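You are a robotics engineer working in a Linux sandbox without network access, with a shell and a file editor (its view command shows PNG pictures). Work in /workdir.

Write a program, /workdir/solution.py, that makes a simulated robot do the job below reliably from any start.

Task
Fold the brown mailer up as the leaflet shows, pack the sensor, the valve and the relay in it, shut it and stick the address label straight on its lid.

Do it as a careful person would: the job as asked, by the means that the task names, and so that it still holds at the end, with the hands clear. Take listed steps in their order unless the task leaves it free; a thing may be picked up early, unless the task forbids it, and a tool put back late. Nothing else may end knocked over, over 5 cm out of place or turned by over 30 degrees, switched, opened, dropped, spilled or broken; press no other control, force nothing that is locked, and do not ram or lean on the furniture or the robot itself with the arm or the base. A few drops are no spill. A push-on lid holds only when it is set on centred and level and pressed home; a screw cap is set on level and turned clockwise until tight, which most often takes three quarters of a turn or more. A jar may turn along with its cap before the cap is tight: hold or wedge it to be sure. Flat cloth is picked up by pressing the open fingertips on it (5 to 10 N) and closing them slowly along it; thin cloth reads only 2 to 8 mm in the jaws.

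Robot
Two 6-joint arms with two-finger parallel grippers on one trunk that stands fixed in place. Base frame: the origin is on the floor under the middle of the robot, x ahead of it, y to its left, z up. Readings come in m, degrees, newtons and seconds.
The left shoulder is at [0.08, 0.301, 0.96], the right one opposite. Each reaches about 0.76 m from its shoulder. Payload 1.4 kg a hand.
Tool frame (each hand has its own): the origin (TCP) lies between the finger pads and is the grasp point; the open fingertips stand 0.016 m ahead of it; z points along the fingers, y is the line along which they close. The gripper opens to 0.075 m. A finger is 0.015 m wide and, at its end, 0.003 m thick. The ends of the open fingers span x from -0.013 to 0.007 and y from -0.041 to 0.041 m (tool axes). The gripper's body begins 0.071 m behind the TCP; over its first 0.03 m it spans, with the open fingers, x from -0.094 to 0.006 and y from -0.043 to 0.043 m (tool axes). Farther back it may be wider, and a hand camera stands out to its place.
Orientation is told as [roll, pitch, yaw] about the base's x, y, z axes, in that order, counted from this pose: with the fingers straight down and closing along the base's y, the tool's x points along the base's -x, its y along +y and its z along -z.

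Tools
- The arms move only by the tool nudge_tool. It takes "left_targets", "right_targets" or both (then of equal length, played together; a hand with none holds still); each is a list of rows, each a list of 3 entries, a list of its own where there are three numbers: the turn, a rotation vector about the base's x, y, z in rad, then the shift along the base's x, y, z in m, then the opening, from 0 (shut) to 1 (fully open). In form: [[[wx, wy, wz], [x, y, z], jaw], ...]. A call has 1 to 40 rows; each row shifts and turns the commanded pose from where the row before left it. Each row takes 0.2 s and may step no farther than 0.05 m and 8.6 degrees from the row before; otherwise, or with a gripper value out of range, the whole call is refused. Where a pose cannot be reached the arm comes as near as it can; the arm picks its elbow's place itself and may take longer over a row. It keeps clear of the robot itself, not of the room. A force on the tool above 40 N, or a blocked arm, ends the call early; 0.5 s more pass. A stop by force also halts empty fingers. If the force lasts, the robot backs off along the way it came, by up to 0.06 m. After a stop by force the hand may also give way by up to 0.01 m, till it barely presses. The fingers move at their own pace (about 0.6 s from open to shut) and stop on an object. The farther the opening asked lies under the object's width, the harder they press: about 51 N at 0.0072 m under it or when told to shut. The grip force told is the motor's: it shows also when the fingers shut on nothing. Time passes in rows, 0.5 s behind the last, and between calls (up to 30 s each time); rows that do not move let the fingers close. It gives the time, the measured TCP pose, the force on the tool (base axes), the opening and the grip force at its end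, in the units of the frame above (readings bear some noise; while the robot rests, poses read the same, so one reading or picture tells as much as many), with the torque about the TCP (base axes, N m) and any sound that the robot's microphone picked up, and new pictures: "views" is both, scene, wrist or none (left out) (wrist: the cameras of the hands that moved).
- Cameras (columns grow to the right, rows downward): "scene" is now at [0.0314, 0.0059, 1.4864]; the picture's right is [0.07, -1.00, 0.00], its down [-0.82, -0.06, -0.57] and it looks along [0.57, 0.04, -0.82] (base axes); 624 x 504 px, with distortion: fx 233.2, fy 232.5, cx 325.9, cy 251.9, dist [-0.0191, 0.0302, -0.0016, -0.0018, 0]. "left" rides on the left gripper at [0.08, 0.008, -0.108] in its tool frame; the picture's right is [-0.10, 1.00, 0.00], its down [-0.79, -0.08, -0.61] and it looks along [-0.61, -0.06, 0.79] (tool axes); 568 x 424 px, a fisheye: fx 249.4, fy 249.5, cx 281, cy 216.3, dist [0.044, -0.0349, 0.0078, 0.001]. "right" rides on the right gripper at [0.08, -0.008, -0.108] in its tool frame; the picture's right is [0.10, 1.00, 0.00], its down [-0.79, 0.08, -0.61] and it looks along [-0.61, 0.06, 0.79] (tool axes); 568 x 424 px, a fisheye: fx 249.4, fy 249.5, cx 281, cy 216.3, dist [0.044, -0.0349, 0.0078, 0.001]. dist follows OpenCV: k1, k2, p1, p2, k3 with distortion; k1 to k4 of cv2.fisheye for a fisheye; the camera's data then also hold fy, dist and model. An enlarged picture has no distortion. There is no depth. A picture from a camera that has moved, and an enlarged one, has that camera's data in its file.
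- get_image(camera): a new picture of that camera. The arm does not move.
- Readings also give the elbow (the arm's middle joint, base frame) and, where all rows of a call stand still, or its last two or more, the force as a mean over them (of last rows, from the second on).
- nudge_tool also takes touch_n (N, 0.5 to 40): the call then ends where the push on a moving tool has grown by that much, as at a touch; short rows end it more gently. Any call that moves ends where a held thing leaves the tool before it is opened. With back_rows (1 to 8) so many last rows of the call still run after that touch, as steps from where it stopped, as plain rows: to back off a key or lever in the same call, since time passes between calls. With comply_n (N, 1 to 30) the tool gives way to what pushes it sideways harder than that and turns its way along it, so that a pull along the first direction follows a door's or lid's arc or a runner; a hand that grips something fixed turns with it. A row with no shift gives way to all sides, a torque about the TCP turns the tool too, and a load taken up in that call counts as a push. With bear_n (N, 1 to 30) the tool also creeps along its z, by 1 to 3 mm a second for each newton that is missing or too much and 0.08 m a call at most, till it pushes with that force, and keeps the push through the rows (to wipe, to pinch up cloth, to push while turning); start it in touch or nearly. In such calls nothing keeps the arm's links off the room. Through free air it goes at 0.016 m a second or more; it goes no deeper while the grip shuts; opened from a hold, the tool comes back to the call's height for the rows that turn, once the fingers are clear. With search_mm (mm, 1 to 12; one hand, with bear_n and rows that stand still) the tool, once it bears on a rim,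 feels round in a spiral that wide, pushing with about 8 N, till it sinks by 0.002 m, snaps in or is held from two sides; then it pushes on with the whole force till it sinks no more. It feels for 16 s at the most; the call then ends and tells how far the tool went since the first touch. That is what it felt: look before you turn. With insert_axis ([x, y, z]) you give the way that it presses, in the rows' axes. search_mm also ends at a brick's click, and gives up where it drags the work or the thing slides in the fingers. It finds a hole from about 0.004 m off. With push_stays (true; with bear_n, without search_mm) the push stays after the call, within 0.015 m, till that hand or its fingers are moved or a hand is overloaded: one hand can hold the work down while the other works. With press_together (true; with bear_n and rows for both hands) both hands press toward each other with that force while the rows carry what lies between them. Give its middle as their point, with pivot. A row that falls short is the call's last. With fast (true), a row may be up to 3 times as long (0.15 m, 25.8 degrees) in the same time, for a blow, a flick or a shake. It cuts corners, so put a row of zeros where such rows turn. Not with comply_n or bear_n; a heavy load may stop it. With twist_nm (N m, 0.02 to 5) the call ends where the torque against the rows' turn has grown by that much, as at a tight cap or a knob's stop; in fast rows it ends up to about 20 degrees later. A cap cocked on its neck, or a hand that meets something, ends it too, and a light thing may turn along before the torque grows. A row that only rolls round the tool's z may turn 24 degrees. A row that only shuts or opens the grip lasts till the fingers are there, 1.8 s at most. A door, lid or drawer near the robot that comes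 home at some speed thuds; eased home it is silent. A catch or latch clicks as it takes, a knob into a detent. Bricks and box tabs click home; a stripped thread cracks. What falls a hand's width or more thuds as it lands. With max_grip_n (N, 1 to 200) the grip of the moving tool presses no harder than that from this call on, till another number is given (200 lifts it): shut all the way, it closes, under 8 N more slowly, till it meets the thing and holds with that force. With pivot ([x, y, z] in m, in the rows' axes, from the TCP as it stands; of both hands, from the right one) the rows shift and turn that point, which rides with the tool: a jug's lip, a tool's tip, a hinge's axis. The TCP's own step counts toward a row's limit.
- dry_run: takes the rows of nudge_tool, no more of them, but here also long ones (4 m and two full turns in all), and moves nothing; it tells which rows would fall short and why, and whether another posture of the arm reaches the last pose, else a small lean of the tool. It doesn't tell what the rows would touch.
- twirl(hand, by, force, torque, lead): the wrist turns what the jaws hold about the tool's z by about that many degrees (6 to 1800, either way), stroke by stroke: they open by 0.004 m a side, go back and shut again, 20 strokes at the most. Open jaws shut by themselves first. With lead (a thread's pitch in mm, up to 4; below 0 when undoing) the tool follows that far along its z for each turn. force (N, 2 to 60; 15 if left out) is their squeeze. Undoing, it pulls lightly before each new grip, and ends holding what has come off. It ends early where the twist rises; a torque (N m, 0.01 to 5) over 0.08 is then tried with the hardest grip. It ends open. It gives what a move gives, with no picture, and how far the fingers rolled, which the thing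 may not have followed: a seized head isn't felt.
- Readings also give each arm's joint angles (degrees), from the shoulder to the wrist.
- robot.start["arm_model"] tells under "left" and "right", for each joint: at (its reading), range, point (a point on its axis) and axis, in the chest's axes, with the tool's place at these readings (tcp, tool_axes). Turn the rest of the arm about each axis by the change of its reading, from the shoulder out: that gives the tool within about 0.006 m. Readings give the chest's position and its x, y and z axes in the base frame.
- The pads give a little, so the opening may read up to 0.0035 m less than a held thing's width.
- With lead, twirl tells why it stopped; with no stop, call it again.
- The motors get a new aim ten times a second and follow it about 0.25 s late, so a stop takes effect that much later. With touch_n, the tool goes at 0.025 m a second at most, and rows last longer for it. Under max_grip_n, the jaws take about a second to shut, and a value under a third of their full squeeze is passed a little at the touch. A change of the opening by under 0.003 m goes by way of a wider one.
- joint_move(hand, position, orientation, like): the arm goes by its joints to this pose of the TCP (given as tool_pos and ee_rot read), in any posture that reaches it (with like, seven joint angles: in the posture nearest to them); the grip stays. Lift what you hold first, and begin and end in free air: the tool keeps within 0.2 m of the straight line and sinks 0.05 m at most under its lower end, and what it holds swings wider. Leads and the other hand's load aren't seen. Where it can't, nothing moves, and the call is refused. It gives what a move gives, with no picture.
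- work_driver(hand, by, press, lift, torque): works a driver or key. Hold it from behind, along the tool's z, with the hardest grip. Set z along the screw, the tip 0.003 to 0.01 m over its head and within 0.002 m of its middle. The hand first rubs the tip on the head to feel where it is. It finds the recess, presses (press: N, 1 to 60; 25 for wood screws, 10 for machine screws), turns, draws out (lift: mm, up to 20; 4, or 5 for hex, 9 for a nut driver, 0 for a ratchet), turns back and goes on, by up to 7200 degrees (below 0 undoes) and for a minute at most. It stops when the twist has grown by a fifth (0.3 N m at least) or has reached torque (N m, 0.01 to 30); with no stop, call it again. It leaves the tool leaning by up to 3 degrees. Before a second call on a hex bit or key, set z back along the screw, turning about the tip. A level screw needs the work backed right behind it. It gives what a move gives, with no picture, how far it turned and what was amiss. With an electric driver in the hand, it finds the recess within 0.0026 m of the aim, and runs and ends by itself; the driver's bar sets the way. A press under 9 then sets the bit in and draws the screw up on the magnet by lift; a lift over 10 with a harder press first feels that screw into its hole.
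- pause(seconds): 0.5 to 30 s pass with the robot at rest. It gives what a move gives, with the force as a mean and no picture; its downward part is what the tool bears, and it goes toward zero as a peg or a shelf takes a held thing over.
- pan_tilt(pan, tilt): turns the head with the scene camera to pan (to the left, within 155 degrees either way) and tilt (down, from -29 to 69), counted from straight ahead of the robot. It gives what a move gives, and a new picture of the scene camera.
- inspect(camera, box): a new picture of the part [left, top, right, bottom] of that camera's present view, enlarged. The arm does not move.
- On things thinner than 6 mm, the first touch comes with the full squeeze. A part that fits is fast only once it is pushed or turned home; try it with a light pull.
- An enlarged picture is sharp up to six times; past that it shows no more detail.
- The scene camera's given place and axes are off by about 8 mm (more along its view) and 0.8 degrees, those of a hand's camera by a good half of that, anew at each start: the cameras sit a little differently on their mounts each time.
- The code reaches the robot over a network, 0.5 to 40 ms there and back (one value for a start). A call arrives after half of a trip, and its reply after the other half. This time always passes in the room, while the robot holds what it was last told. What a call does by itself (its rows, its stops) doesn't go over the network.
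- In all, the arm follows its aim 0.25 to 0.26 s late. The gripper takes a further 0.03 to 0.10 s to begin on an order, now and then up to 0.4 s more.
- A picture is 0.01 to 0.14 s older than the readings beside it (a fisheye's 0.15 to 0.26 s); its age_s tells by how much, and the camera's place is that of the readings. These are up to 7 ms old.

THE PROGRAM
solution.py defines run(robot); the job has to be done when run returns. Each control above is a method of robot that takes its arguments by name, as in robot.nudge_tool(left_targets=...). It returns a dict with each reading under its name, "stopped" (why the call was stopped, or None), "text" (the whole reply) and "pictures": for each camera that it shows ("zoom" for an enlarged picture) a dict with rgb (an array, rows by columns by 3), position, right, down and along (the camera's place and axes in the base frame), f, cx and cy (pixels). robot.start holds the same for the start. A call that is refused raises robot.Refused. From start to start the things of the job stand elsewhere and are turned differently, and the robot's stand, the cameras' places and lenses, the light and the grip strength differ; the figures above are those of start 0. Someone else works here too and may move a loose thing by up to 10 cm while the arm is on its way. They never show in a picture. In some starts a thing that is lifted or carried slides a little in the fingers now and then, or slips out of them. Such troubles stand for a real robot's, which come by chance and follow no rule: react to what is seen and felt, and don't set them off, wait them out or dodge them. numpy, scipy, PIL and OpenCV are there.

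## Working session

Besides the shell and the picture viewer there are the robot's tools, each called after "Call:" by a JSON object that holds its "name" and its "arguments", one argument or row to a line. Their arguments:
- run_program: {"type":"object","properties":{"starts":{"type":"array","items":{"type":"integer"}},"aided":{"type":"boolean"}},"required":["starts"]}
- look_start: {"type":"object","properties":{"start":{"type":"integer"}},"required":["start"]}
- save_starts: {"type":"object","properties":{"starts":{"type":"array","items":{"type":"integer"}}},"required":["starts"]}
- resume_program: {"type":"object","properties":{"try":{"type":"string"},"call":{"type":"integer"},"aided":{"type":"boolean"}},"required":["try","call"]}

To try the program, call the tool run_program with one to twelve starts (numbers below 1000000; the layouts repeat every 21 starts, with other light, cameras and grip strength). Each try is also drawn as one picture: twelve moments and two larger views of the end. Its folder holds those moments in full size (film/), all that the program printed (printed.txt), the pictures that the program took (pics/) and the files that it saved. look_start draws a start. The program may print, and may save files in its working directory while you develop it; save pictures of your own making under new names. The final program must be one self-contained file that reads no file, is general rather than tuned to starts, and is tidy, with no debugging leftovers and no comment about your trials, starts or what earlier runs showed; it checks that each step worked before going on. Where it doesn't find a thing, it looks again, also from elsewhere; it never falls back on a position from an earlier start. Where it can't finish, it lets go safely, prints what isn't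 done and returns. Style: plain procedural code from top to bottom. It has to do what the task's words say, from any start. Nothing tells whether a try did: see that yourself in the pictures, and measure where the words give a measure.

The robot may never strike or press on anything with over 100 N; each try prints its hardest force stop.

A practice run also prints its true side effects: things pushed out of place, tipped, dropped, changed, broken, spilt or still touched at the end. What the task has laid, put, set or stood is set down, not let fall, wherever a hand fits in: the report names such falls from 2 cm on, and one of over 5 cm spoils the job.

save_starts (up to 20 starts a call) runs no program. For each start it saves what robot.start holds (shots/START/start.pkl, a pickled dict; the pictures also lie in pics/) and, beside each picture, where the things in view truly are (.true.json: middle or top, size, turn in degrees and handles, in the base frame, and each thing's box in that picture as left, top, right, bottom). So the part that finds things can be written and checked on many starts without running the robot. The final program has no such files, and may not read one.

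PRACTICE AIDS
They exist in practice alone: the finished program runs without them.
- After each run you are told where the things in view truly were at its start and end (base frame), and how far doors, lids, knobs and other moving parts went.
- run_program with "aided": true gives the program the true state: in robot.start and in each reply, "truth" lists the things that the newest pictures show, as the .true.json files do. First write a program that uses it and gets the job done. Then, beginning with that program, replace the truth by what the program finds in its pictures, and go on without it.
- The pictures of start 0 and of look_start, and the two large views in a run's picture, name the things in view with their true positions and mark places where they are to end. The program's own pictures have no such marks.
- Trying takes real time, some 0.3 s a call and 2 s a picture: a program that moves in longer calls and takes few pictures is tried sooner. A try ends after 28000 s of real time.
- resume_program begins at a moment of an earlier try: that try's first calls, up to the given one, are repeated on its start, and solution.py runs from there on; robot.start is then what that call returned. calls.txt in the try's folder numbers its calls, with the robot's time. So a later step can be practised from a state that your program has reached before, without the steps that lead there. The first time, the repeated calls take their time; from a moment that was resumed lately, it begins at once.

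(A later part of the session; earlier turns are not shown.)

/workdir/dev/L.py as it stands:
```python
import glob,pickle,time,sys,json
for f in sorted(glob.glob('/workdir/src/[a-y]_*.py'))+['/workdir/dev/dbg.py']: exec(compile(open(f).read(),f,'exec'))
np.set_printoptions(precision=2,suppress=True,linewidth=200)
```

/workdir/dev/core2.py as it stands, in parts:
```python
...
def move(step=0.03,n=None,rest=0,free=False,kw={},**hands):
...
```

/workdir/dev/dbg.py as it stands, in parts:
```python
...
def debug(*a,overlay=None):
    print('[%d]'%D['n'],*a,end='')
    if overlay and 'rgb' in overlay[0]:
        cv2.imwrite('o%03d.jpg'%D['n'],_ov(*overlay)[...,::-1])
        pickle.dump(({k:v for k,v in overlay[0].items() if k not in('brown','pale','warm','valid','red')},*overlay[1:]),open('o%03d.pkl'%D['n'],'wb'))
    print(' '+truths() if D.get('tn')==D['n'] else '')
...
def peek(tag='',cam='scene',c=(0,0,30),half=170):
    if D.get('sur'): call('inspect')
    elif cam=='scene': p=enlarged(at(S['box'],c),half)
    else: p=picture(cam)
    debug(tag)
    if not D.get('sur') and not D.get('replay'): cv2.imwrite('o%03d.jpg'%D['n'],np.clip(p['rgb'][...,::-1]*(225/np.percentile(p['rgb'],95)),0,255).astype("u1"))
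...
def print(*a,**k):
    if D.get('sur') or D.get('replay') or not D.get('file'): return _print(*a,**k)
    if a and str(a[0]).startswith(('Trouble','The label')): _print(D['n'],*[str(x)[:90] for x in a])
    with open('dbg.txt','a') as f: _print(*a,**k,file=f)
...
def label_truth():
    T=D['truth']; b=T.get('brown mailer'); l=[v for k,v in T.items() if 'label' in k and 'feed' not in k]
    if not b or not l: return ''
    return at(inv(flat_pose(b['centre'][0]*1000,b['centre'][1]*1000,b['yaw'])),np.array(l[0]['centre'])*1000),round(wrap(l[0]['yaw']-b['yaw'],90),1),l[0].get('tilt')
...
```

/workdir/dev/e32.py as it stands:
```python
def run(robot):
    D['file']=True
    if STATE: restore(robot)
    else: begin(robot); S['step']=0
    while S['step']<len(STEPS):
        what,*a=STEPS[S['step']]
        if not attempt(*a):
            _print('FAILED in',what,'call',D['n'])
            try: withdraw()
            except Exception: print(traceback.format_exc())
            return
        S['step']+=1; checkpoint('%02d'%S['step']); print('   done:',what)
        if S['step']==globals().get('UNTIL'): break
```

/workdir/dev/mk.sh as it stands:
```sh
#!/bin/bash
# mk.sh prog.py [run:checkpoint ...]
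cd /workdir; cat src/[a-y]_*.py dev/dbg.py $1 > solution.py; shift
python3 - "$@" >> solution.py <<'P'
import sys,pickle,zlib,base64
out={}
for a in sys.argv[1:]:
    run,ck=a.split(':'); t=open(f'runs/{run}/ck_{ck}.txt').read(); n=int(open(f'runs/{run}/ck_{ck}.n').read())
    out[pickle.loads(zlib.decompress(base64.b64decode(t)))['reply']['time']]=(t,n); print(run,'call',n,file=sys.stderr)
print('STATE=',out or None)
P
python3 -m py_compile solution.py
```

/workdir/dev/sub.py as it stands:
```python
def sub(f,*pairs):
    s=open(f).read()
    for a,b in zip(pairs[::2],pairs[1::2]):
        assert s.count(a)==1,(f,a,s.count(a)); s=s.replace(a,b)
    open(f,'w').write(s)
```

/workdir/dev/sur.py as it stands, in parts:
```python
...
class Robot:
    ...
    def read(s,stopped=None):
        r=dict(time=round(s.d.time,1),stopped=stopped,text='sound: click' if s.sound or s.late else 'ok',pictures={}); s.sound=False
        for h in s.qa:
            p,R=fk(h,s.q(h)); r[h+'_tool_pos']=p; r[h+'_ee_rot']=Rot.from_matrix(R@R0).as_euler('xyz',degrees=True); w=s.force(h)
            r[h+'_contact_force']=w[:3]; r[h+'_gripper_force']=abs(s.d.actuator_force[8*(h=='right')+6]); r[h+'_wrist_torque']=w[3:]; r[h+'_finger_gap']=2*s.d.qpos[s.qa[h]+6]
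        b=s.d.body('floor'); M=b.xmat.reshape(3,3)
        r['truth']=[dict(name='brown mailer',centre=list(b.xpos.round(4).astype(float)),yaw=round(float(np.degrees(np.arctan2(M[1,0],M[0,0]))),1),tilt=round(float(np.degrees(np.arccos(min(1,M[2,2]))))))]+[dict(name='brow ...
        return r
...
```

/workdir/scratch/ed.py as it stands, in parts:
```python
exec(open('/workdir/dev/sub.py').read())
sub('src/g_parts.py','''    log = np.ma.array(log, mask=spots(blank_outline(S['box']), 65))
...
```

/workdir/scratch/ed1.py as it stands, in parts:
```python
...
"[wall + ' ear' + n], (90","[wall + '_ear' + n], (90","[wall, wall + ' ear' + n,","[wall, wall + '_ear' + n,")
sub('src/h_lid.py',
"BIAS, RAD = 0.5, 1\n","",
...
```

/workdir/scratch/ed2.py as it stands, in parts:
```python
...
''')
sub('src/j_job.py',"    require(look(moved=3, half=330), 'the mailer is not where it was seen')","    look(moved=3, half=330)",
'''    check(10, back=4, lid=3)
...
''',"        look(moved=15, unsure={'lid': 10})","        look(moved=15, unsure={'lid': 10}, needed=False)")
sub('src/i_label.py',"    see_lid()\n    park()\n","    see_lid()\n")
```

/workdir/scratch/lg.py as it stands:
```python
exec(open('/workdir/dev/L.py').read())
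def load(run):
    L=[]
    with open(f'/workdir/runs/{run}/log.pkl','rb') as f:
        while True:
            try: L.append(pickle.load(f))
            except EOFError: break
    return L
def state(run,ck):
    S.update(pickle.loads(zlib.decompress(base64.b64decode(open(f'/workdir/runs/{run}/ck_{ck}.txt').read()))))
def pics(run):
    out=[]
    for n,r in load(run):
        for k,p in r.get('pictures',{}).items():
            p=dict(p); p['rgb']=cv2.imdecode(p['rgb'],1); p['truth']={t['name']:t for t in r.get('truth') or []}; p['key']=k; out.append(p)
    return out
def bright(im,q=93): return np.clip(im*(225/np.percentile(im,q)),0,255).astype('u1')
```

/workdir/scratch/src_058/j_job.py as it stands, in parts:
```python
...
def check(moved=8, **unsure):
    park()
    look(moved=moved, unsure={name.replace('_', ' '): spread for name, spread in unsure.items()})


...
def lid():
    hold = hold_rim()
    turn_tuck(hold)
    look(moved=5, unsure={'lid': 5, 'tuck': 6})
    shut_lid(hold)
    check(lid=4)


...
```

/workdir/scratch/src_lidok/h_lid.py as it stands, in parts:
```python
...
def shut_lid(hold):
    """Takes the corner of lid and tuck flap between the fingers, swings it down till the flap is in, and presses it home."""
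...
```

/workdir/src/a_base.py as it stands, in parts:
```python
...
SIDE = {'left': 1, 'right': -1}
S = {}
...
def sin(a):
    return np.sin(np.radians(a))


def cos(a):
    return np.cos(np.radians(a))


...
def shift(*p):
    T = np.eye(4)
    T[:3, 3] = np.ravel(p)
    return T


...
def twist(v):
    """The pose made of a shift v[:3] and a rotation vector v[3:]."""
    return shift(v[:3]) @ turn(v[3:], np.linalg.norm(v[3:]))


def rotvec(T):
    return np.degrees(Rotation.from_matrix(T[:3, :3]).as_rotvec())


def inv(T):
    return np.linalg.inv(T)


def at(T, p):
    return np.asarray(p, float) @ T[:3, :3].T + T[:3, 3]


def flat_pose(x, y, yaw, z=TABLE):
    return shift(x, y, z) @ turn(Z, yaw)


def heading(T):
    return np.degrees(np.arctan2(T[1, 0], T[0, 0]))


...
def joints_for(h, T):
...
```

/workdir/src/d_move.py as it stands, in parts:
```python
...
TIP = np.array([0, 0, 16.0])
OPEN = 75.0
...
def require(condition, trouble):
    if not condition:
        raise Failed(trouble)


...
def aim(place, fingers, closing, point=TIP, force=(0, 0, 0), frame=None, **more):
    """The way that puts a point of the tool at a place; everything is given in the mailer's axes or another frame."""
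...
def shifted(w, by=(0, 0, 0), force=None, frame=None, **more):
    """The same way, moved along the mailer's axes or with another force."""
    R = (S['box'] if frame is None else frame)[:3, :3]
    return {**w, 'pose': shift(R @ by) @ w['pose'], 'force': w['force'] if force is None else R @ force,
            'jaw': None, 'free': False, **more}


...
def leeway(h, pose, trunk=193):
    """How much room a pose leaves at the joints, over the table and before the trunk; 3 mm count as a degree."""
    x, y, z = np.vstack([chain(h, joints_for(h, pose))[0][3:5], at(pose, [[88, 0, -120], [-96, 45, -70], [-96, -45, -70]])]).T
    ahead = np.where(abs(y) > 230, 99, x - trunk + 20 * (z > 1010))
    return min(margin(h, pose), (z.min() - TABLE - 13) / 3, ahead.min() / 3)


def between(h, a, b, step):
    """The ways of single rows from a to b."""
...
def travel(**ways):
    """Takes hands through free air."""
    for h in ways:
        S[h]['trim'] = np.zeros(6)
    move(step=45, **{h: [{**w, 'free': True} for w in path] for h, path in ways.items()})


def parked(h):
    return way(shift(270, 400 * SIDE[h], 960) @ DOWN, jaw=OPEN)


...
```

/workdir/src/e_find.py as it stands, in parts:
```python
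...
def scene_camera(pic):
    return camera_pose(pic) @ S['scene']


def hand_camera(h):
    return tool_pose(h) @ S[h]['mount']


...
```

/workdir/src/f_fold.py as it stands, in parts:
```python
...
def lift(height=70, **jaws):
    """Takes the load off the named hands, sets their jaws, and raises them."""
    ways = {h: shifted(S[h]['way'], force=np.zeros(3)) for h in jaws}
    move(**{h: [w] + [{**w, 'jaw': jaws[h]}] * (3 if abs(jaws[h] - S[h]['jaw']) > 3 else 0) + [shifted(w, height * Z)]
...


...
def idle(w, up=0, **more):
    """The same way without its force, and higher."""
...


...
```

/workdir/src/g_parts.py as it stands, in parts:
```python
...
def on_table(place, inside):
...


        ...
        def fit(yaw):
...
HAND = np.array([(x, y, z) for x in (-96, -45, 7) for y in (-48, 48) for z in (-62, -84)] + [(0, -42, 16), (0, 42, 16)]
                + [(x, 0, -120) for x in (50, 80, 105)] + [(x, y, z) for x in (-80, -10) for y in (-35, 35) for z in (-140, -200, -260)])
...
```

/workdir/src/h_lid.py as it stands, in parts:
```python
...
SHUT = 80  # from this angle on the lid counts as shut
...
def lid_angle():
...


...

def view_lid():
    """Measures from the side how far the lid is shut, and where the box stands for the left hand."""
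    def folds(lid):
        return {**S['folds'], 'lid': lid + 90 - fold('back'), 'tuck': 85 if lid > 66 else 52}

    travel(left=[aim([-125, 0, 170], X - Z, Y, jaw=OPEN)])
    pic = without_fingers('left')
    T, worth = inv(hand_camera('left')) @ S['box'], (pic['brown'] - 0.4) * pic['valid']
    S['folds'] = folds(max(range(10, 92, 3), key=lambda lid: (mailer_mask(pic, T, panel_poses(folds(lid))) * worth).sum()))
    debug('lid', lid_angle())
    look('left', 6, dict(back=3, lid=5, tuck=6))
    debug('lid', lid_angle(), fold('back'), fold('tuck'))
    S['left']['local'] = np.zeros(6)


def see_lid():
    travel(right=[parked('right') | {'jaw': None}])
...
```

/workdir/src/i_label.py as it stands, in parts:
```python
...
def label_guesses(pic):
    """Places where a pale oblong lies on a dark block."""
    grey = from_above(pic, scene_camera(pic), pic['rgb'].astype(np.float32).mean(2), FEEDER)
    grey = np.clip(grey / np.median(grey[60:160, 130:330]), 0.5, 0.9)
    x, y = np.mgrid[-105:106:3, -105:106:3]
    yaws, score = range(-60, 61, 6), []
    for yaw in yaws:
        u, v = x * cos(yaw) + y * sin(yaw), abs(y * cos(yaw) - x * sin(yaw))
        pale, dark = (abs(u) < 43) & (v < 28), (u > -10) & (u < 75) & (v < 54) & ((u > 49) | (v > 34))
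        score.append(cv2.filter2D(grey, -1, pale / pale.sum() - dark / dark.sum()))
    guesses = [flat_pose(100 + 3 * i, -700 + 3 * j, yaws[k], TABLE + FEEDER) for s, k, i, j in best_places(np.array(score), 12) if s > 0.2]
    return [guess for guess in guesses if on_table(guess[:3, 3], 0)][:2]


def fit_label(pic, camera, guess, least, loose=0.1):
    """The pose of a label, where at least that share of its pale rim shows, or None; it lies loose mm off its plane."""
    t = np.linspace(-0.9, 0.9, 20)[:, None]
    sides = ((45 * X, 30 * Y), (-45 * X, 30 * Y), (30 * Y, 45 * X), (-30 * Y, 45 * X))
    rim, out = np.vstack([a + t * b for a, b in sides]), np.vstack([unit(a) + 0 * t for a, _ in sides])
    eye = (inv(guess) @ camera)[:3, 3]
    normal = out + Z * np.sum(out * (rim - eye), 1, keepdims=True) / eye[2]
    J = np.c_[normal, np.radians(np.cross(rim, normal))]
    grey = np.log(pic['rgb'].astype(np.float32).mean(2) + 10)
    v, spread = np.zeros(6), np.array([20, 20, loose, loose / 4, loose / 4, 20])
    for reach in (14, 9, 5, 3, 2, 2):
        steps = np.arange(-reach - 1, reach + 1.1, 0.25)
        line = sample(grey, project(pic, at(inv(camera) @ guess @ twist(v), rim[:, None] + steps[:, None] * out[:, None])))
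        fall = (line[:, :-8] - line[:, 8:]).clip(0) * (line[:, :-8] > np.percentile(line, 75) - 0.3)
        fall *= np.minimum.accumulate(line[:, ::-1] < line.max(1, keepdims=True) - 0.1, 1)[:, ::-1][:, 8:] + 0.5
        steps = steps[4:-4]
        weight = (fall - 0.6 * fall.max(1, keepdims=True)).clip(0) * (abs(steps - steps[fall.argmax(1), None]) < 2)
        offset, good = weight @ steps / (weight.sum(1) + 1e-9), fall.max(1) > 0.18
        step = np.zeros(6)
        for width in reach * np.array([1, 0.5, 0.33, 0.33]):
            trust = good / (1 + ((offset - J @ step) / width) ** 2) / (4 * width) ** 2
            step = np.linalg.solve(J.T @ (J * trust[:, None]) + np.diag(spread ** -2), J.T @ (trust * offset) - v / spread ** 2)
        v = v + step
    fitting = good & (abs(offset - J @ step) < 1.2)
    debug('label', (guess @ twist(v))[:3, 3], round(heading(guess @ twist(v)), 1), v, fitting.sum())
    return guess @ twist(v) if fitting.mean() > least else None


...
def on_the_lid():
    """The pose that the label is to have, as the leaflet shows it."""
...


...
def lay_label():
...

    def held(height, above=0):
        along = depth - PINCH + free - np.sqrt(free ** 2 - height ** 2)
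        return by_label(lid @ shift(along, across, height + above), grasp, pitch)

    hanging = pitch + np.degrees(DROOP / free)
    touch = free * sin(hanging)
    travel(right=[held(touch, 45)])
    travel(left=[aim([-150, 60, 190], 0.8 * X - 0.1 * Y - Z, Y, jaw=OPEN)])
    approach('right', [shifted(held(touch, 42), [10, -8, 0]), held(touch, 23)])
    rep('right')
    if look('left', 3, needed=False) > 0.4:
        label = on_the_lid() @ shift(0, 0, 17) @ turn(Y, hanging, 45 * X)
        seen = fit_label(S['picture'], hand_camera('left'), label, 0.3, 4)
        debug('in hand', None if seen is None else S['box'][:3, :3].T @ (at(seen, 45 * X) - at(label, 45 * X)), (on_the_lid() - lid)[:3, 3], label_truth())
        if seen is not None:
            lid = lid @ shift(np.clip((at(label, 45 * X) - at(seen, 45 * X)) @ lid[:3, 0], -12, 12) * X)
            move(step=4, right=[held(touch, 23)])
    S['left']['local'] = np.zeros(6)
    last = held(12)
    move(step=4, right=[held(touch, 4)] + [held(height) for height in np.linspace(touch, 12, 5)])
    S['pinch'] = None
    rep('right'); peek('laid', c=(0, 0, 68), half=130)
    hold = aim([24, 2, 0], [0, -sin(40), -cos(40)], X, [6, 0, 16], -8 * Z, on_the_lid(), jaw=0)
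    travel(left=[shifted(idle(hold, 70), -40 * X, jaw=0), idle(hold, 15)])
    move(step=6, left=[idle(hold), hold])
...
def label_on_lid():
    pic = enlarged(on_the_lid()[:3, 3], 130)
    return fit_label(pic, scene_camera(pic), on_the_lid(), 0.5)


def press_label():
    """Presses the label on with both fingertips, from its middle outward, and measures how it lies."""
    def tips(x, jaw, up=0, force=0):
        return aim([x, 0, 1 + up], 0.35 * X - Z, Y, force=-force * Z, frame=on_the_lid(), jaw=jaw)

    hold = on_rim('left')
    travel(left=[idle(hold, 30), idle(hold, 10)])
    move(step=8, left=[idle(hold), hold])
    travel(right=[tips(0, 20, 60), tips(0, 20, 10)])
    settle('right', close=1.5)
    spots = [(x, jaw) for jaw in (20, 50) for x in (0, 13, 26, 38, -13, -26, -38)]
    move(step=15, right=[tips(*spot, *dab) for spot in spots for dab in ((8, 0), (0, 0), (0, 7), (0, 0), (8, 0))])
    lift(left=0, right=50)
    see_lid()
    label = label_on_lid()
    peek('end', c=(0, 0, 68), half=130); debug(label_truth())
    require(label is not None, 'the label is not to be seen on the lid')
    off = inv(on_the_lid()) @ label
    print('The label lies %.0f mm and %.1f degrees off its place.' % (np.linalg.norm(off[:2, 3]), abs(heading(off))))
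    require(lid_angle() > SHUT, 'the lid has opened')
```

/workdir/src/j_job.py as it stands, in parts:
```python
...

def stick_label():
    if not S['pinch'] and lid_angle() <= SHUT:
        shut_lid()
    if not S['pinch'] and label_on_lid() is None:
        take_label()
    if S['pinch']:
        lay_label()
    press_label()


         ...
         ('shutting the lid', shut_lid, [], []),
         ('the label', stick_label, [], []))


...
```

View /workdir/scratch/m.png

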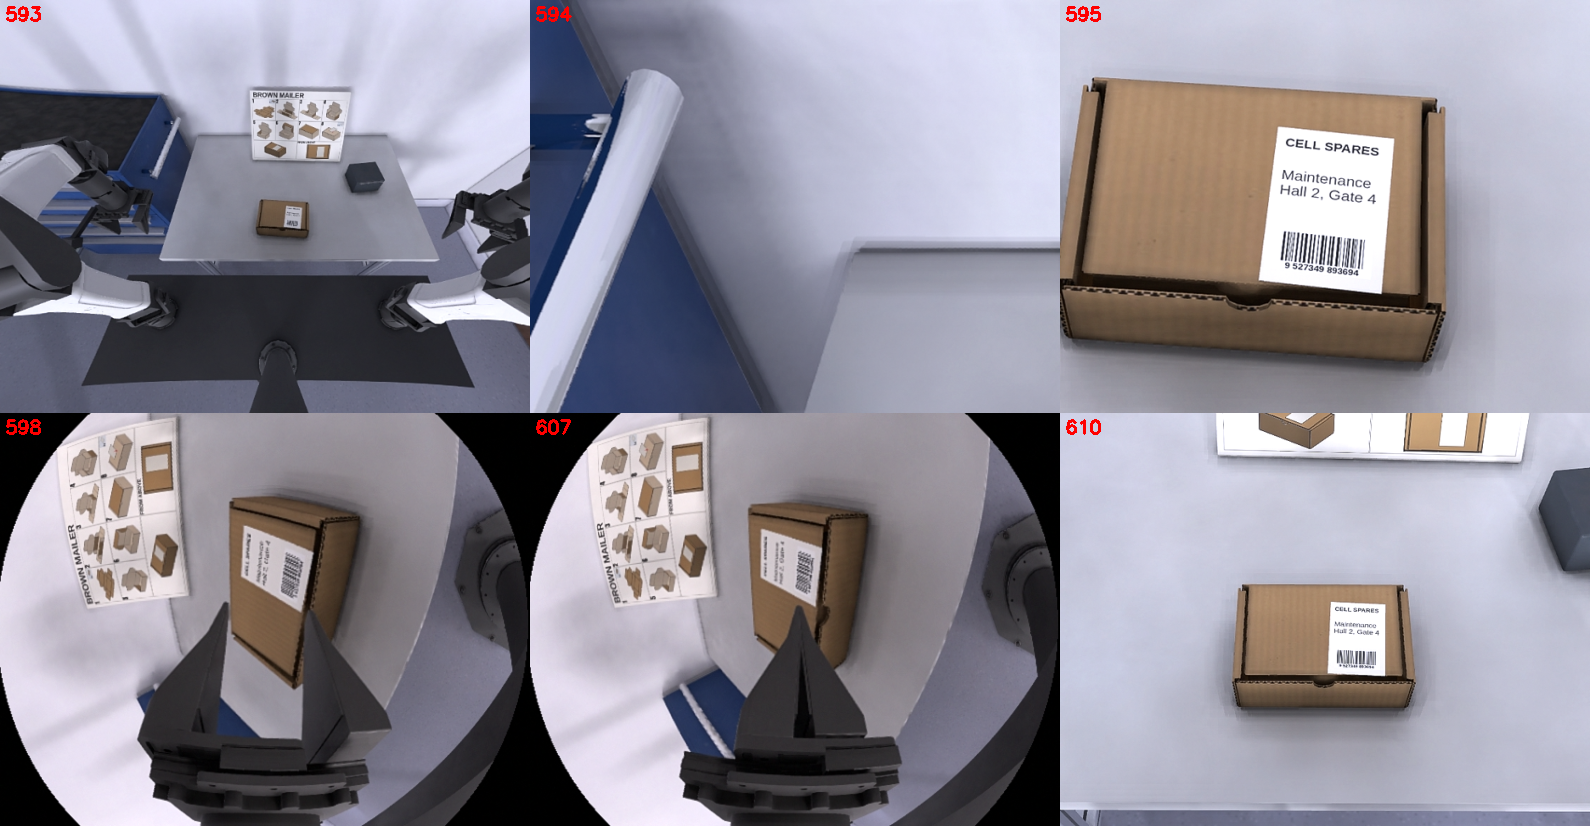

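```bash
cd /workdir && sed -n 1,75p src/f_fold.py; cat dev/sub.py; cat dev/final.py
```

```text
# ---------------------------------------------------------------- creasing the flat blank

OTHER = {'left': 'right', 'right': 'left'}
LETTER = {'left': 'L', 'right': 'R'}


def park():
    travel(**{h: [parked(h)] for h in SIDE})


def check(moved=8, **unsure):
    """Parks the hands and looks at the mailer; the keywords tell by how much its folds may differ from what was meant."""
    park()
    return look(moved=moved, unsure=unsure)


def fold(name):
    return S['folds'].get(name, 0)


def lift(height=70, **jaws):
    """Takes the load off the named hands, sets their jaws, and raises them."""
    ways = {h: shifted(S[h]['way'], force=np.zeros(3)) for h in jaws}
    move(**{h: [w] + [{**w, 'jaw': jaws[h]}] * (3 if abs(jaws[h] - S[h]['jaw']) > 3 else 0) + [shifted(w, height * Z)]
            for h, w in ways.items()})


def stretch(h, x, y):
    """How far the fingers have to slant ahead, as a tangent, for the hand to reach down to a place on the mailer."""
    return np.clip((np.linalg.norm(at(S['box'], [x, y, 0])[:2] - [60, 300 * SIDE[h]]) - 490) / 170, 0, 0.6)


def crease(h, hinge, out, closing, length, force, slant):
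    """A flap that hand h folds: a point of its hinge, the way to its free edge, the force that it takes there,
    and how the fingers slant along the hinge."""
    return dict(h=h, hinge=np.array([*hinge, CARD / 2]), out=out, closing=closing, length=length, force=force, slant=slant)


def on_flap(c, angle, inset=0, push=0, turning=0, drop=0, lean=4.5, jaw=OPEN):
    """The way that puts the outer finger's pad under a flap at an angle, pushing toward its hinge and round it."""
    out = c['out']
    along, normal = out * cos(angle) + Z * sin(angle), Z * cos(angle) - out * sin(angle)
    place = c['hinge'] + (c['length'] - inset) * along - CARD / 2 * normal - drop * Z
    slant = c['slant'] * (1 + 0.75 * np.clip((angle - 10) / 50, 0, 1))
    sign = out @ c['closing']
    return aim(place, -out * sin(lean) - Z * cos(lean) + slant, sign * (out * cos(lean) - Z * sin(lean)),
               [min(5, 30 * np.linalg.norm(slant)), sign * jaw / 2, 16], turning * normal - push * along, jaw=jaw)


def pin(h, x, y, lean, ahead=0, force=16):
    """The way of shut fingers that hold the card down."""
    return aim([x, y, CARD + 1], [SIDE[h] * sin(lean), ahead, -cos(lean)], -X, force=-force * Z, jaw=0)


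def idle(w, up=0, **more):
    """The same way without its force, and higher."""
    return shifted(w, up * Z, np.zeros(3), **more)


def pinned(h, hold, ways, step=8):
    """Moves hand h, while the other one holds the card down and leans against its push."""
    leaning = [{**hold, 'force': hold['force'] + w['force'] * [-0.7, -0.7, 0]} for w in ways]
    move(step=step, **{h: ways, OTHER[h]: leaning})


def set_down(h, w, hold, jaw=0, height=80):
    """Brings hand h close over its way w, and the other one to its hold, which it comes to with that opening."""
    g = OTHER[h]
    travel(**{h: [idle(w, height, jaw=w['jaw']), idle(w, 25)], g: [idle(hold, height, jaw=jaw), idle(hold, 45 if jaw else 30)]})
    if jaw:
        settle(g, close=3, tries=2)
    before = S['box']
    look(h)
    w, hold = ({**v, 'pose': S['box'] @ inv(before) @ v['pose']} for v in (w, hold))
    move(step=6, **{h: [idle(w, 8)], g: [idle(hold)] + [idle(hold, jaw=0)] * (3 if jaw else 0) + [hold]})
def sub(f,*pairs):
    s=open(f).read()
    for a,b in zip(pairs[::2],pairs[1::2]):
        assert s.count(a)==1,(f,a,s.count(a)); s=s.replace(a,b)
    open(f,'w').write(s)
"Builds the final solution.py from src, without the debugging calls."
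import ast,glob,re,sys
src=''.join(open(f).read() for f in sorted(glob.glob('/workdir/src/[a-z]_*.py')))
DROP={'debug','peek','rep','checkpoint'}
lines=src.split('\n'); tree=ast.parse(src); cut={}
def isdrop(n): return isinstance(n,ast.Expr) and isinstance(n.value,ast.Call) and isinstance(n.value.func,ast.Name) and n.value.func.id in DROP
stmts=[n for n in ast.walk(tree) if isinstance(n,ast.stmt)]
for n in stmts:
    if isdrop(n):
        same=[m for m in stmts if m.lineno==n.lineno and not isdrop(m)]
        assert not same,lines[n.lineno-1]
        for l in range(n.lineno,n.end_lineno+1): cut[l-1]=1
out='\n'.join(l for i,l in enumerate(lines) if i not in cut)
out=re.sub(r'\n{4,}','\n\n\n',out).rstrip()+'\n'
out=open('/workdir/dev/head.txt').read()+out
tree=ast.parse(out)
names=[n.id for n in ast.walk(tree) if isinstance(n,ast.Name) and isinstance(n.ctx,ast.Load)]
for n in tree.body:
    t=[n.name] if isinstance(n,(ast.FunctionDef,ast.ClassDef)) else [x.id for a in n.targets for x in ast.walk(a) if isinstance(x,ast.Name)] if isinstance(n,ast.Assign) else []
    for x in t:
        if x not in names and x!='run': print('unused',x)
for w in ('truth','traceback','debug','peek','open(','pickle'):
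    if w in out: print('LEFT:',w)
long=[i+1 for i,l in enumerate(out.split('\n')) if len(l)>140]
print(len(out.split('\n')),'lines; long:',long)
open(sys.argv[1] if len(sys.argv)>1 else '/workdir/solution.py','w').write(out)
```

```bash
cd /workdir && python3 - <<'EOF'
exec(open('/workdir/dev/sub.py').read())
sub('src/i_label.py',
'''    return [guess for guess in guesses if on_table(guess[:3, 3], 0)][:2]
''','''    return [guess for guess in guesses if on_table(guess[:3, 3], 0) and np.linalg.norm((guess - S['box'])[:2, 3]) > 100][:2]
''',
'''    """Places where a pale oblong lies on a dark block."""''','''    """Places off the box where a pale oblong lies on a dark block."""''',
'''def fit_label(pic, camera, guess, least, loose=0.1):
    """The pose of a label, where at least that share of its pale rim shows, or None; it lies loose mm off its plane."""
''','''def fit_rim(pic, camera, guess, loose):
    """Lays the label's rim on the nearest pale edges in a picture; returns the share that fits, and the pose."""
''',
'''    debug('label', (guess @ twist(v))[:3, 3], round(heading(guess @ twist(v)), 1), v, fitting.sum())
    return guess @ twist(v) if fitting.mean() > least else None
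''','''    return fitting.mean(), guess @ twist(v)


def fit_label(pic, camera, guess, least, loose=0.1, wide=0):
    """The pose of a label with at least that share of its rim in view, or None.

    It may lie wide mm beside the guess, and loose mm off its plane.
    """
    steps = range(-wide, wide + 1, 12)
    share, label = max((fit_rim(pic, camera, guess @ shift(x, y, 0), loose) for x in steps for y in steps), key=lambda fit: fit[0])
    debug('label', label[:3, 3], round(heading(label), 1), (inv(guess) @ label)[:3, 3], rotvec(inv(guess) @ label), share)
    return label if share > least else None
''',
'''    travel(left=[aim([-150, 60, 190], 0.8 * X - 0.1 * Y - Z, Y, jaw=OPEN)])
''','''    watch = aim([-35, 70, 205], 0.75 * X - Z, 0.5 * X + Y, jaw=OPEN)
    travel(left=[shifted(watch, -110 * X), watch])
''',
'''        seen = fit_label(S['picture'], hand_camera('left'), label, 0.3, 4)
''','''        seen = fit_label(S['picture'], hand_camera('left'), label, 0.4, 4, 24)
        debug('keep', pickle.dump((S['picture'], hand_camera('left'), label, S['box'], D['truth']), open('hand.pkl', 'wb')))
''',
'''            lid = lid @ shift(np.clip((at(label, 45 * X) - at(seen, 45 * X)) @ lid[:3, 0], -12, 12) * X)
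''','''            lid = lid @ shift(*np.clip((at(label, 45 * X) - at(seen, 45 * X)) @ lid[:3, :2], -25, 25), 0)
''',
'''    S['left']['local'] = np.zeros(6)
    last = held(12)
''','''    S['left']['local'] = np.zeros(6)
    travel(left=[shifted(watch, -110 * X)])
    last = held(12)
''',
'''    return fit_label(pic, scene_camera(pic), on_the_lid(), 0.5)


def press_label():
    """Presses the label on with both fingertips, from its middle outward, and measures how it lies."""
    def tips(x, jaw, up=0, force=0):
        return aim([x, 0, 1 + up], 0.35 * X - Z, Y, force=-force * Z, frame=on_the_lid(), jaw=jaw)

''','''    return fit_label(pic, scene_camera(pic), on_the_lid(), 0.5, wide=36)


def press_label():
    """Presses the label on with both fingertips, from its middle outward."""
    def tips(x, jaw, up=0, force=0):
        return aim([x, 0, 1 + up], 0.35 * X - Z, Y, force=-force * Z, frame=label, jaw=jaw)

    check()
    label = label_on_lid()
    require(label is not None, 'the label is not to be seen on the lid')
''',
'''    lift(left=0, right=50)
    see_lid()
    label = label_on_lid()
    peek('end', c=(0, 0, 68), half=130); debug(label_truth())
    require(label is not None, 'the label is not to be seen on the lid')
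    off = inv(on_the_lid()) @ label
    print('The label lies %.0f mm and %.1f degrees off its place.' % (np.linalg.norm(off[:2, 3]), abs(heading(off))))
    require(lid_angle() > SHUT, 'the lid has opened')
''','''    lift(left=0, right=50)
    see_lid()
''')
sub('src/j_job.py',
'''    press_label()

''','''    press_label()
    require(lid_angle() > SHUT, 'the lid has opened')


def measure_label():
    label = label_on_lid()
    peek('end', c=(0, 0, 68), half=130); debug(label_truth())
    require(label is not None, 'the label is not to be seen on the lid')
    off = inv(on_the_lid()) @ label
    print('The label lies %.0f mm and %.1f degrees off its place.' % (np.linalg.norm(off[:2, 3]), abs(heading(off))))
    require(abs(off[0, 3]) < 14 and abs(heading(off)) < 5, 'the label does not lie straight on the lid')

''',
'''         ('the label', stick_label, [], []))
''','''         ('squaring the box', square_box, [], []),
         ('sticking the label on', stick_label, [], []),
         ('a straight label', measure_label, [], []))
''',
'''def stick_label():
''','''def square_box():
    if lid_angle() <= SHUT:
        shut_lid()
    squeeze_walls()
    see_lid()
    require(lid_angle() > SHUT, 'the lid has opened')


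def stick_label():
''')
sub('src/h_lid.py',
'''def view_lid():
''','''def squeeze_walls():
    """Pushes the back and the front wall upright against each other."""
    push = dict(left=aim([36, 63, 50], [sin(42), 0, -cos(42)], -X, [7, 0, 16], -8 * Y, jaw=0),
                right=aim([22, -63, 52], [-sin(42), 0.35, -cos(42)], Y, [0, 3, 16], 8 * Y, jaw=0))
    near = {h: shifted(idle(w), 22 * SIDE[h] * Y) for h, w in push.items()}
    travel(**{h: [idle(w, 90, jaw=0), idle(w, 30)] for h, w in near.items()})
    move(step=8, rest=2, **{h: [near[h], idle(push[h]), push[h]] for h in SIDE})
    rep('left', 'squeeze'); rep('right', 'squeeze'); peek('squeeze', c=(0, 0, 60), half=170)
    move(step=8, **{h: [idle(push[h]), near[h]] for h in SIDE})
    lift(110, left=0, right=0)
    S['folds'].update(back=89, lid=92)


def view_lid():
''')
EOF
cat > scratch/t82.py <<'EOF'
exec(open('/workdir/scratch/lg.py').read())
state('077_start231','18')
for x,y,yaw in ((400,-27,-96),(400,-27,-84),(420,14,-86),(420,14,-94),(410,-10,-90),(380,0,-90),(450,0,-90)):
    S['box']=flat_pose(x,y,yaw)
    push = dict(left=aim([36, 63, 50], [sin(42), 0, -cos(42)], -X, [7, 0, 16], -8 * Y, jaw=0),
                right=aim([22, -63, 52], [-sin(42), 0.35, -cos(42)], Y, [0, 3, 16], 8 * Y, jaw=0))
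    near = {h: shifted(idle(w), 22 * SIDE[h] * Y) for h, w in push.items()}
    watch = aim([-35, 70, 205], 0.75 * X - Z, 0.5 * X + Y, jaw=OPEN)
    print([[round(leeway(h,w['pose'])) for w in (push[h],near[h],idle(near[h],110))] for h in SIDE],[round(leeway('left',w['pose'])) for w in (watch,shifted(watch,-110*X))])
for h in SIDE: print(h,at(inv(S['box'])@push[h]['pose'],HAND).round().tolist(),joints_for(h,push[h]['pose']))
EOF
python3 scratch/t82.py; sed -n '/^def lid_angle/,/^def /p' src/h_lid.py; sed -n '/^PANELS/,/^RIMS/p' src/b_model.py | head -40
```

```text
[[24, 19, -5], [-22, -25, -25]] [25, 18]
[[24, 24, 33], [-4, -5, -5]] [39, 32]
[[24, 24, 24], [-13, -14, -14]] [32, 22]
[[24, 20, -5], [-24, -26, -26]] [23, 13]
[[24, 24, 13], [-16, -18, -18]] [30, 22]
[[24, 24, 39], [-20, -23, -23]] [35, 21]
[[20, -5, -5], [-14, -16, -16]] [20, 16]
left [[19.0, 166.0, 140.0], [5.0, 166.0, 156.0], [-52.0, 166.0, 76.0], [-67.0, 166.0, 92.0], [19.0, 115.0, 140.0], [5.0, 115.0, 156.0], [-52.0, 115.0, 76.0], [-67.0, 115.0, 92.0], [19.0, 63.0, 140.0], [5.0, 63.0, 156.0], [-52.0, 63.0, 76.0], [-67.0, 63.0, 92.0], [67.0, 70.0, 78.0], [5.0, 70.0, 22.0], [-55.0, 20.0, 151.0], [-55.0, -10.0, 151.0], [-55.0, -35.0, 151.0], [-42.0, 150.0, 189.0], [-83.0, 150.0, 234.0], [-123.0, 150.0, 279.0], [-94.0, 150.0, 143.0], [-135.0, 150.0, 187.0], [-175.0, 150.0, 232.0], [-42.0, 80.0, 189.0], [-83.0, 80.0, 234.0], [-123.0, 80.0, 279.0], [-94.0, 80.0, 143.0], [-135.0, 80.0, 187.0], [-175.0, 80.0, 232.0]] [23.01 73.89 38.54 48.19 51.98 29.74]
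right [[131.0, -137.0, 30.0], [145.0, -144.0, 45.0], [153.0, -46.0, 54.0], [166.0, -54.0, 69.0], [93.0, -137.0, 64.0], [107.0, -144.0, 80.0], [115.0, -46.0, 88.0], [129.0, -54.0, 103.0], [55.0, -137.0, 99.0], [69.0, -144.0, 114.0], [76.0, -46.0, 122.0], [90.0, -54.0, 138.0], [12.0, -105.0, 41.0], [31.0, -26.0, 62.0], [70.0, -111.0, 180.0], [48.0, -111.0, 200.0], [29.0, -111.0, 217.0], [172.0, -150.0, 99.0], [209.0, -170.0, 141.0], [247.0, -190.0, 183.0], [187.0, -84.0, 116.0], [225.0, -104.0, 158.0], [263.0, -124.0, 200.0], [120.0, -150.0, 145.0], [157.0, -170.0, 187.0], [195.0, -190.0, 230.0], [135.0, -84.0, 163.0], [173.0, -104.0, 205.0], [211.0, -124.0, 247.0]] [ 26.37  32.13 141.41 -32.96  65.22 132.83]
def lid_angle():
    return fold('back') + fold('lid') - 90


def panel(name, lid, **more):
PANELS = make_panels()


def panel_poses(folds):
    """Where the folds take each panel of the flat blank."""
    poses = {None: np.eye(4)}
    for name, (parent, point, axis, _) in PANELS.items():
        poses[name] = poses[parent] @ turn(axis, folds.get(name, 0), np.array([*point, CARD / 2]))
    return poses


def make_rims():
    """Points along the outline of both faces of each panel, with the outline's direction."""
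    rims = {}
    for name, (_, _, _, outline) in PANELS.items():
        corners = np.array(outline, float)
        points, ways = [], []
        for a, b in zip(corners, np.roll(corners, -1, 0)):
            n = int(np.linalg.norm(b - a) / 4) + 1
            points += [a + (b - a) * k / n for k in range(n)]
            ways += [unit(b - a) * (k > 0) for k in range(n)]
        rims[name] = (np.array([[(*p, z) for p in points] for z in (0, CARD)]), np.array([(*w, 0) for w in ways]))
    return rims


def make_lines():
    """The dark lines on the inner face (creases, cuts and slots): their panel, the folds that spoil them, and points."""
    lines = [('floor', ['front'], (-85, -59), (85, -59)), ('floor', ['back'], (-85, 59), (85, 59)),
             ('back', ['lid'], (-78, 124), (78, 124)), ('lid', ['tuck'], (-73, 239), (73, 239))]
    for s, n in ((-1, 'L'), (1, 'R')):
        lines.append(('lid', ['wing' + n], (82.7 * s, 132), (82.7 * s, 228)))
        for t, wall in ((-1, 'front'), (1, 'back')):
            lines += [('floor', ['outer' + n], (86.7 * s, 22 * t), (86.7 * s, 41 * t)),
                      (wall, [wall + '_ear' + n], (90 * s, 67 * t), (90 * s, 117 * t)),
                      ('floor', [wall, wall + '_ear' + n, 'outer' + n], (100 * s, 61.5 * t), (138 * s, 61.5 * t))]
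    return [(panel, spoil, np.linspace((*a, CARD), (*b, CARD), int(np.hypot(*np.subtract(a, b)) / 4)))
            for panel, spoil, a, b in lines]


def make_flat():
```

```bash
cd /workdir && grep -n "^FINGER_EDGE" -A2 src/*.py; cat > scratch/t82.py <<'EOF'
exec(open('/workdir/scratch/lg.py').read())
state('077_start231','18')
for x,y,yaw in ((400,-27,-96),(400,-27,-84),(420,14,-86),(420,14,-94),(420,-25,-96),(410,-10,-90),(380,0,-90),(450,0,-90)):
    S['box']=flat_pose(x,y,yaw)
    push = dict(left=aim([-22, 63, 50], [sin(45), 0, -cos(45)], -X, [7, 0, 16], -8 * Y, jaw=0),
                right=aim([-38, -63, 52], [-sin(40), 0.25, -cos(40)], -Y, [0, -3, 16], 8 * Y, jaw=0))
    near = {h: shifted(idle(w), 20 * SIDE[h] * Y) for h, w in push.items()}
    print([[round(leeway(h,w['pose'])) for w in (push[h],near[h],shifted(near[h],[-40*SIDE[h],0,70]))] for h in SIDE])
S['box']=flat_pose(410,-10,-90)
push = dict(left=aim([-22, 63, 50], [sin(45), 0, -cos(45)], -X, [7, 0, 16], -8 * Y, jaw=0),
                right=aim([-38, -63, 52], [-sin(40), 0.25, -cos(40)], -Y, [0, -3, 16], 8 * Y, jaw=0))
near = {h: shifted(idle(w), 20 * SIDE[h] * Y) for h, w in push.items()}
for h in SIDE:
    P=at(inv(S['box'])@push[h]['pose'],HAND).round(); print(h,P[P[:,2]<110].tolist(),joints_for(h,push[h]['pose']))
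    for a,b in ((parked(h),shifted(near[h],[-40*SIDE[h],0,70])),(shifted(near[h],[-40*SIDE[h],0,70]),aim([-125, 0, 170], X - Z, Y) if h=='left' else parked(h))):
        P=np.vstack([at(inv(S['box'])@w['pose'],np.vstack([HAND[:12],HAND[14:],TIP])) for w in between(h,a,{**b,'free':True},20)])
        k=(abs(P[:,0])<110)&(abs(P[:,1])<85); print(P[k,2].min())
EOF
python3 scratch/t82.py
```

```text
src/e_find.py:6:FINGER_EDGE = np.array([(6.5, 44.5, -8), (6, 40, 16), (6, 37.5, 16), (-6, 37.5, 16), (-27, 38, -8)])
src/e_find.py-7-
src/e_find.py-8-
[[22, 22, 30], [27, 21, 18]]
[[22, 22, 45], [23, 17, 18]]
[[22, 22, 43], [28, 24, 25]]
[[22, 22, 26], [28, 27, 26]]
[[22, 18, 11], [28, 27, 25]]
[[22, 22, 40], [28, 22, 22]]
[[22, 22, 43], [19, 12, 12]]
[[22, 18, 12], [28, 28, 36]]
left [[-111.0, 166.0, 71.0], [-127.0, 166.0, 87.0], [-111.0, 115.0, 71.0], [-127.0, 115.0, 87.0], [-111.0, 63.0, 71.0], [-127.0, 63.0, 87.0], [8.0, 70.0, 80.0], [-52.0, 70.0, 20.0]] [18.93 57.34 73.08 31.61 48.02 25.87]
209.0954544295412
124.6287060417808
right [[8.0, -131.0, 96.0], [-32.0, -25.0, 59.0], [-45.0, -107.0, 44.0], [108.0, -99.0, 101.0], [127.0, -99.0, 85.0]] [ 46.01  24.59 127.33 -11.63  75.01 -33.42]
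125.43718642752542
125.37392456814216
```

```bash
cd /workdir && python3 - <<'EOF'
exec(open('/workdir/dev/sub.py').read())
sub('src/h_lid.py',
'''    push = dict(left=aim([36, 63, 50], [sin(42), 0, -cos(42)], -X, [7, 0, 16], -8 * Y, jaw=0),
                right=aim([22, -63, 52], [-sin(42), 0.35, -cos(42)], Y, [0, 3, 16], 8 * Y, jaw=0))
    near = {h: shifted(idle(w), 22 * SIDE[h] * Y) for h, w in push.items()}
    travel(**{h: [idle(w, 90, jaw=0), idle(w, 30)] for h, w in near.items()})
''','''    push = dict(left=aim([-22, 63, 50], X - Z, -X, [7, 0, 16], -8 * Y, jaw=0),
                right=aim([-38, -63, 52], [-sin(40), 0.25, -cos(40)], -Y, [0, -3, 16], 8 * Y, jaw=0))
    near = {h: shifted(idle(w), 20 * SIDE[h] * Y) for h, w in push.items()}
    over = {h: shifted(w, [-40 * SIDE[h], 0, 70], jaw=0) for h, w in near.items()}
    travel(**{h: [over[h], idle(near[h], 30)] for h in SIDE})
''',
'''    lift(110, left=0, right=0)
''','''    move(**{h: [over[h]] for h in SIDE})
''')
EOF
dev/mk.sh dev/e32.py
```

```text
(no output)
```

Call:
{"name": "run_program", "arguments": {
  "starts": [279,273],
  "aided": true
}}

```text
start 279: the program ran to its end; ended at 1061 s after 555 calls; force stops 0; side effects: none; picture: runs/081_start279/film.png
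truly, at the start (base frame, m): brown mailer middle [0.448, -0.119, 0.741], turned 51.0 degrees; sensor middle [0.36, 0.202, 0.748], turned 98.0 degrees; brown mailer inside top [0.445, -0.116, 0.743], turned 51.0 degrees; valve middle [0.519, 0.158, 0.749], turned 111.0 degrees; relay middle [0.578, 0.236, 0.75], turned -174.0 degrees; address label middle [0.571, -0.378, 0.815], turned -83.0 degrees; brown mailer left back ear middle [0.305, -0.152, 0.741], turned to 0.0 degrees (shut 90.0, open 0.0); brown mailer left outer wall middle [0.368, -0.216, 0.741], turned to -0.0 degrees (shut 90.0, open 0.0); brown mailer left wall top middle [0.345, -0.244, 0.741], turned to 0.0 degrees (shut 90.0, open 0.0); brown mailer left lid wing middle [0.24, -0.086, 0.741], turned to 0.0 degrees (shut 90.0, open 0.0); brown mailer left inner wall middle [0.323, -0.271, 0.741], turned to 0.0 degrees (shut 90.0, open 0.0); brown mailer back wall middle [0.377, -0.061, 0.741], turned to -0.0 degrees (shut 90.0, open 0.0); brown mailer lid middle [0.307, -0.004, 0.741], turned to -0.0 degrees (shut 90.0, open 0.0); brown mailer left front ear middle [0.444, -0.266, 0.741], turned to -0.0 degrees (shut 90.0, open 0.0); brown mailer front wall middle [0.519, -0.177, 0.741], turned to 0.0 degrees (shut 90.0, open 0.0); brown mailer tuck flap middle [0.241, 0.051, 0.741], turned to -0.0 degrees (shut 90.0, open 0.0)
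truly, at the end (base frame, m): brown mailer middle [0.398, -0.026, 0.741], turned -94.0 degrees; address label middle [0.397, -0.048, 0.806], turned -95.0 degrees; brown mailer right wall top middle [0.392, -0.116, 0.807], turned to 86.8 degrees (shut 90.0, open 0.0); brown mailer right front ear middle [0.359, -0.114, 0.773], turned to 89.5 degrees (shut 90.0, open 0.0); brown mailer right outer wall middle [0.391, -0.119, 0.774], turned to 89.6 degrees (shut 90.0, open 0.0); brown mailer right inner wall middle [0.392, -0.112, 0.775], turned to 92.5 degrees (shut 90.0, open 0.0); brown mailer right lid wing middle [0.397, -0.109, 0.78], turned to 89.1 degrees (shut 90.0, open 0.0); brown mailer right back ear middle [0.426, -0.118, 0.774], turned to 89.5 degrees (shut 90.0, open 0.0); label feeder middle [0.608, -0.373, 0.777], turned -83.0 degrees; brown mailer left wall top middle [0.403, 0.064, 0.807], turned to 87.1 degrees (shut 90.0, open 0.0); brown mailer left front ear middle [0.371, 0.066, 0.773], turned to 89.5 degrees (shut 90.0, open 0.0); brown mailer lid middle [0.402, -0.026, 0.804], turned to 95.0 degrees (shut 90.0, open 0.0); brown mailer front wall middle [0.339, -0.022, 0.774], turned to 90.1 degrees (shut 90.0, open 0.0); brown mailer left outer wall middle [0.404, 0.067, 0.774], turned to 89.6 degrees (shut 90.0, open 0.0); brown mailer tuck flap middle [0.343, -0.023, 0.773], turned to 84.2 degrees (shut 90.0, open 0.0); brown mailer left inner wall middle [0.403, 0.06, 0.775], turned to 92.3 degrees (shut 90.0, open 0.0)
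truly, parts that move: brown mailer left back ear turns from 90 (shut) to 0 (open) degrees: 0 at the start, 0 to 172 on the way, 89.5 at the end; brown mailer left outer wall turns from 90 (shut) to 0 (open) degrees: -0 at the start, -0 to 90.4 on the way, 89.6 at the end; brown mailer left wall top turns from 90 (shut) to 0 (open) degrees: 0 at the start, 0 to 98.6 on the way, 87.1 at the end; brown mailer left lid wing turns from 90 (shut) to 0 (open) degrees: 0 at the start, 0 to 172 on the way, 90.9 at the end; brown mailer left inner wall turns from 90 (shut) to 0 (open) degrees: 0 at the start, 0 to 114.6 on the way, 92.3 at the end; brown mailer back wall turns from 90 (shut) to 0 (open) degrees: -0 at the start, -0.6 to 91.2 on the way, 87.3 at the end; brown mailer lid turns from 90 (shut) to 0 (open) degrees: -0 at the start, -23.7 to 96.7 on the way, 95 at the end; brown mailer left front ear turns from 90 (shut) to 0 (open) degrees: -0 at the start, -78.7 to 172 on the way, 89.5 at the end
555 The label lies 5 mm and 1.3 degrees off its place.

start 273: the program ran to its end; ended at 907 s after 471 calls; force stops 0; side effects: none; picture: runs/081_start273/film.png
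truly, at the start (base frame, m): brown mailer middle [0.409, 0.076, 0.741], turned -54.0 degrees; sensor middle [0.376, 0.499, 0.748], turned 24.0 degrees; brown mailer inside top [0.413, 0.078, 0.743], turned -54.0 degrees; valve middle [0.571, 0.357, 0.749], turned 37.0 degrees; relay middle [0.295, 0.419, 0.75], turned 100.0 degrees; address label middle [0.511, -0.193, 0.815], turned -111.0 degrees; brown mailer front wall middle [0.336, 0.022, 0.741], turned to 0.0 degrees (shut 90.0, open 0.0); brown mailer left inner wall middle [0.293, 0.235, 0.741], turned to 0.0 degrees (shut 90.0, open 0.0); brown mailer left front ear middle [0.268, 0.116, 0.741], turned to -0.0 degrees (shut 90.0, open 0.0); brown mailer right front ear middle [0.405, -0.071, 0.741], turned to -0.0 degrees (shut 90.0, open 0.0); brown mailer left wall top middle [0.314, 0.207, 0.741], turned to 0.0 degrees (shut 90.0, open 0.0); brown mailer left outer wall middle [0.335, 0.178, 0.741], turned to -0.0 degrees (shut 90.0, open 0.0); brown mailer left back ear middle [0.413, 0.223, 0.741], turned to 0.0 degrees (shut 90.0, open 0.0); brown mailer right outer wall middle [0.484, -0.026, 0.741], turned to -0.0 degrees (shut 90.0, open 0.0); brown mailer left lid wing middle [0.493, 0.269, 0.741], turned to 0.0 degrees (shut 90.0, open 0.0); brown mailer right wall top middle [0.505, -0.054, 0.741], turned to 0.0 degrees (shut 90.0, open 0.0)
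truly, at the end (base frame, m): brown mailer middle [0.392, 0.0, 0.741], turned -94.0 degrees; address label middle [0.395, -0.013, 0.806], turned -93.0 degrees; brown mailer left wall top middle [0.397, 0.09, 0.806], turned to 93.7 degrees (shut 90.0, open 0.0); brown mailer left outer wall middle [0.398, 0.093, 0.774], turned to 89.6 degrees (shut 90.0, open 0.0); brown mailer right wall top middle [0.386, -0.09, 0.807], turned to 86.5 degrees (shut 90.0, open 0.0); brown mailer left inner wall middle [0.397, 0.086, 0.774], turned to 85.6 degrees (shut 90.0, open 0.0); brown mailer left lid wing middle [0.401, 0.082, 0.78], turned to 89.5 degrees (shut 90.0, open 0.0); brown mailer right outer wall middle [0.386, -0.094, 0.774], turned to 89.6 degrees (shut 90.0, open 0.0); brown mailer left back ear middle [0.431, 0.088, 0.774], turned to 89.5 degrees (shut 90.0, open 0.0); brown mailer right inner wall middle [0.386, -0.086, 0.775], turned to 92.9 degrees (shut 90.0, open 0.0); brown mailer right lid wing middle [0.391, -0.082, 0.78], turned to 91.7 degrees (shut 90.0, open 0.0); label feeder middle [0.546, -0.206, 0.777], turned -111.0 degrees; brown mailer right back ear middle [0.42, -0.092, 0.774], turned to 89.7 degrees (shut 90.0, open 0.0); brown mailer front wall middle [0.334, 0.003, 0.774], turned to 91.1 degrees (shut 90.0, open 0.0); brown mailer tuck flap middle [0.337, 0.003, 0.773], turned to 84.9 degrees (shut 90.0, open 0.0); brown mailer lid middle [0.396, 0.0, 0.804], turned to 94.4 degrees (shut 90.0, open 0.0)
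truly, parts that move: brown mailer front wall turns from 90 (shut) to 0 (open) degrees: 0 at the start, 0 to 161 on the way, 91.1 at the end; brown mailer left inner wall turns from 90 (shut) to 0 (open) degrees: 0 at the start, 0 to 112.5 on the way, 85.6 at the end; brown mailer left front ear turns from 90 (shut) to 0 (open) degrees: -0 at the start, -76 to 172 on the way, 89.5 at the end; brown mailer right front ear turns from 90 (shut) to 0 (open) degrees: -0 at the start, -76 to 172 on the way, 89.5 at the end; brown mailer left wall top turns from 90 (shut) to 0 (open) degrees: 0 at the start, 0 to 94.9 on the way, 93.7 at the end; brown mailer left outer wall turns from 90 (shut) to 0 (open) degrees: -0 at the start, -0 to 90.4 on the way, 89.6 at the end; brown mailer left back ear turns from 90 (shut) to 0 (open) degrees: 0 at the start, 0 to 172 on the way, 89.5 at the end; brown mailer right outer wall turns from 90 (shut) to 0 (open) degrees: -0 at the start, -0 to 90.4 on the way, 89.6 at the end
471 The label lies 5 mm and 0.7 degrees off its place.
```

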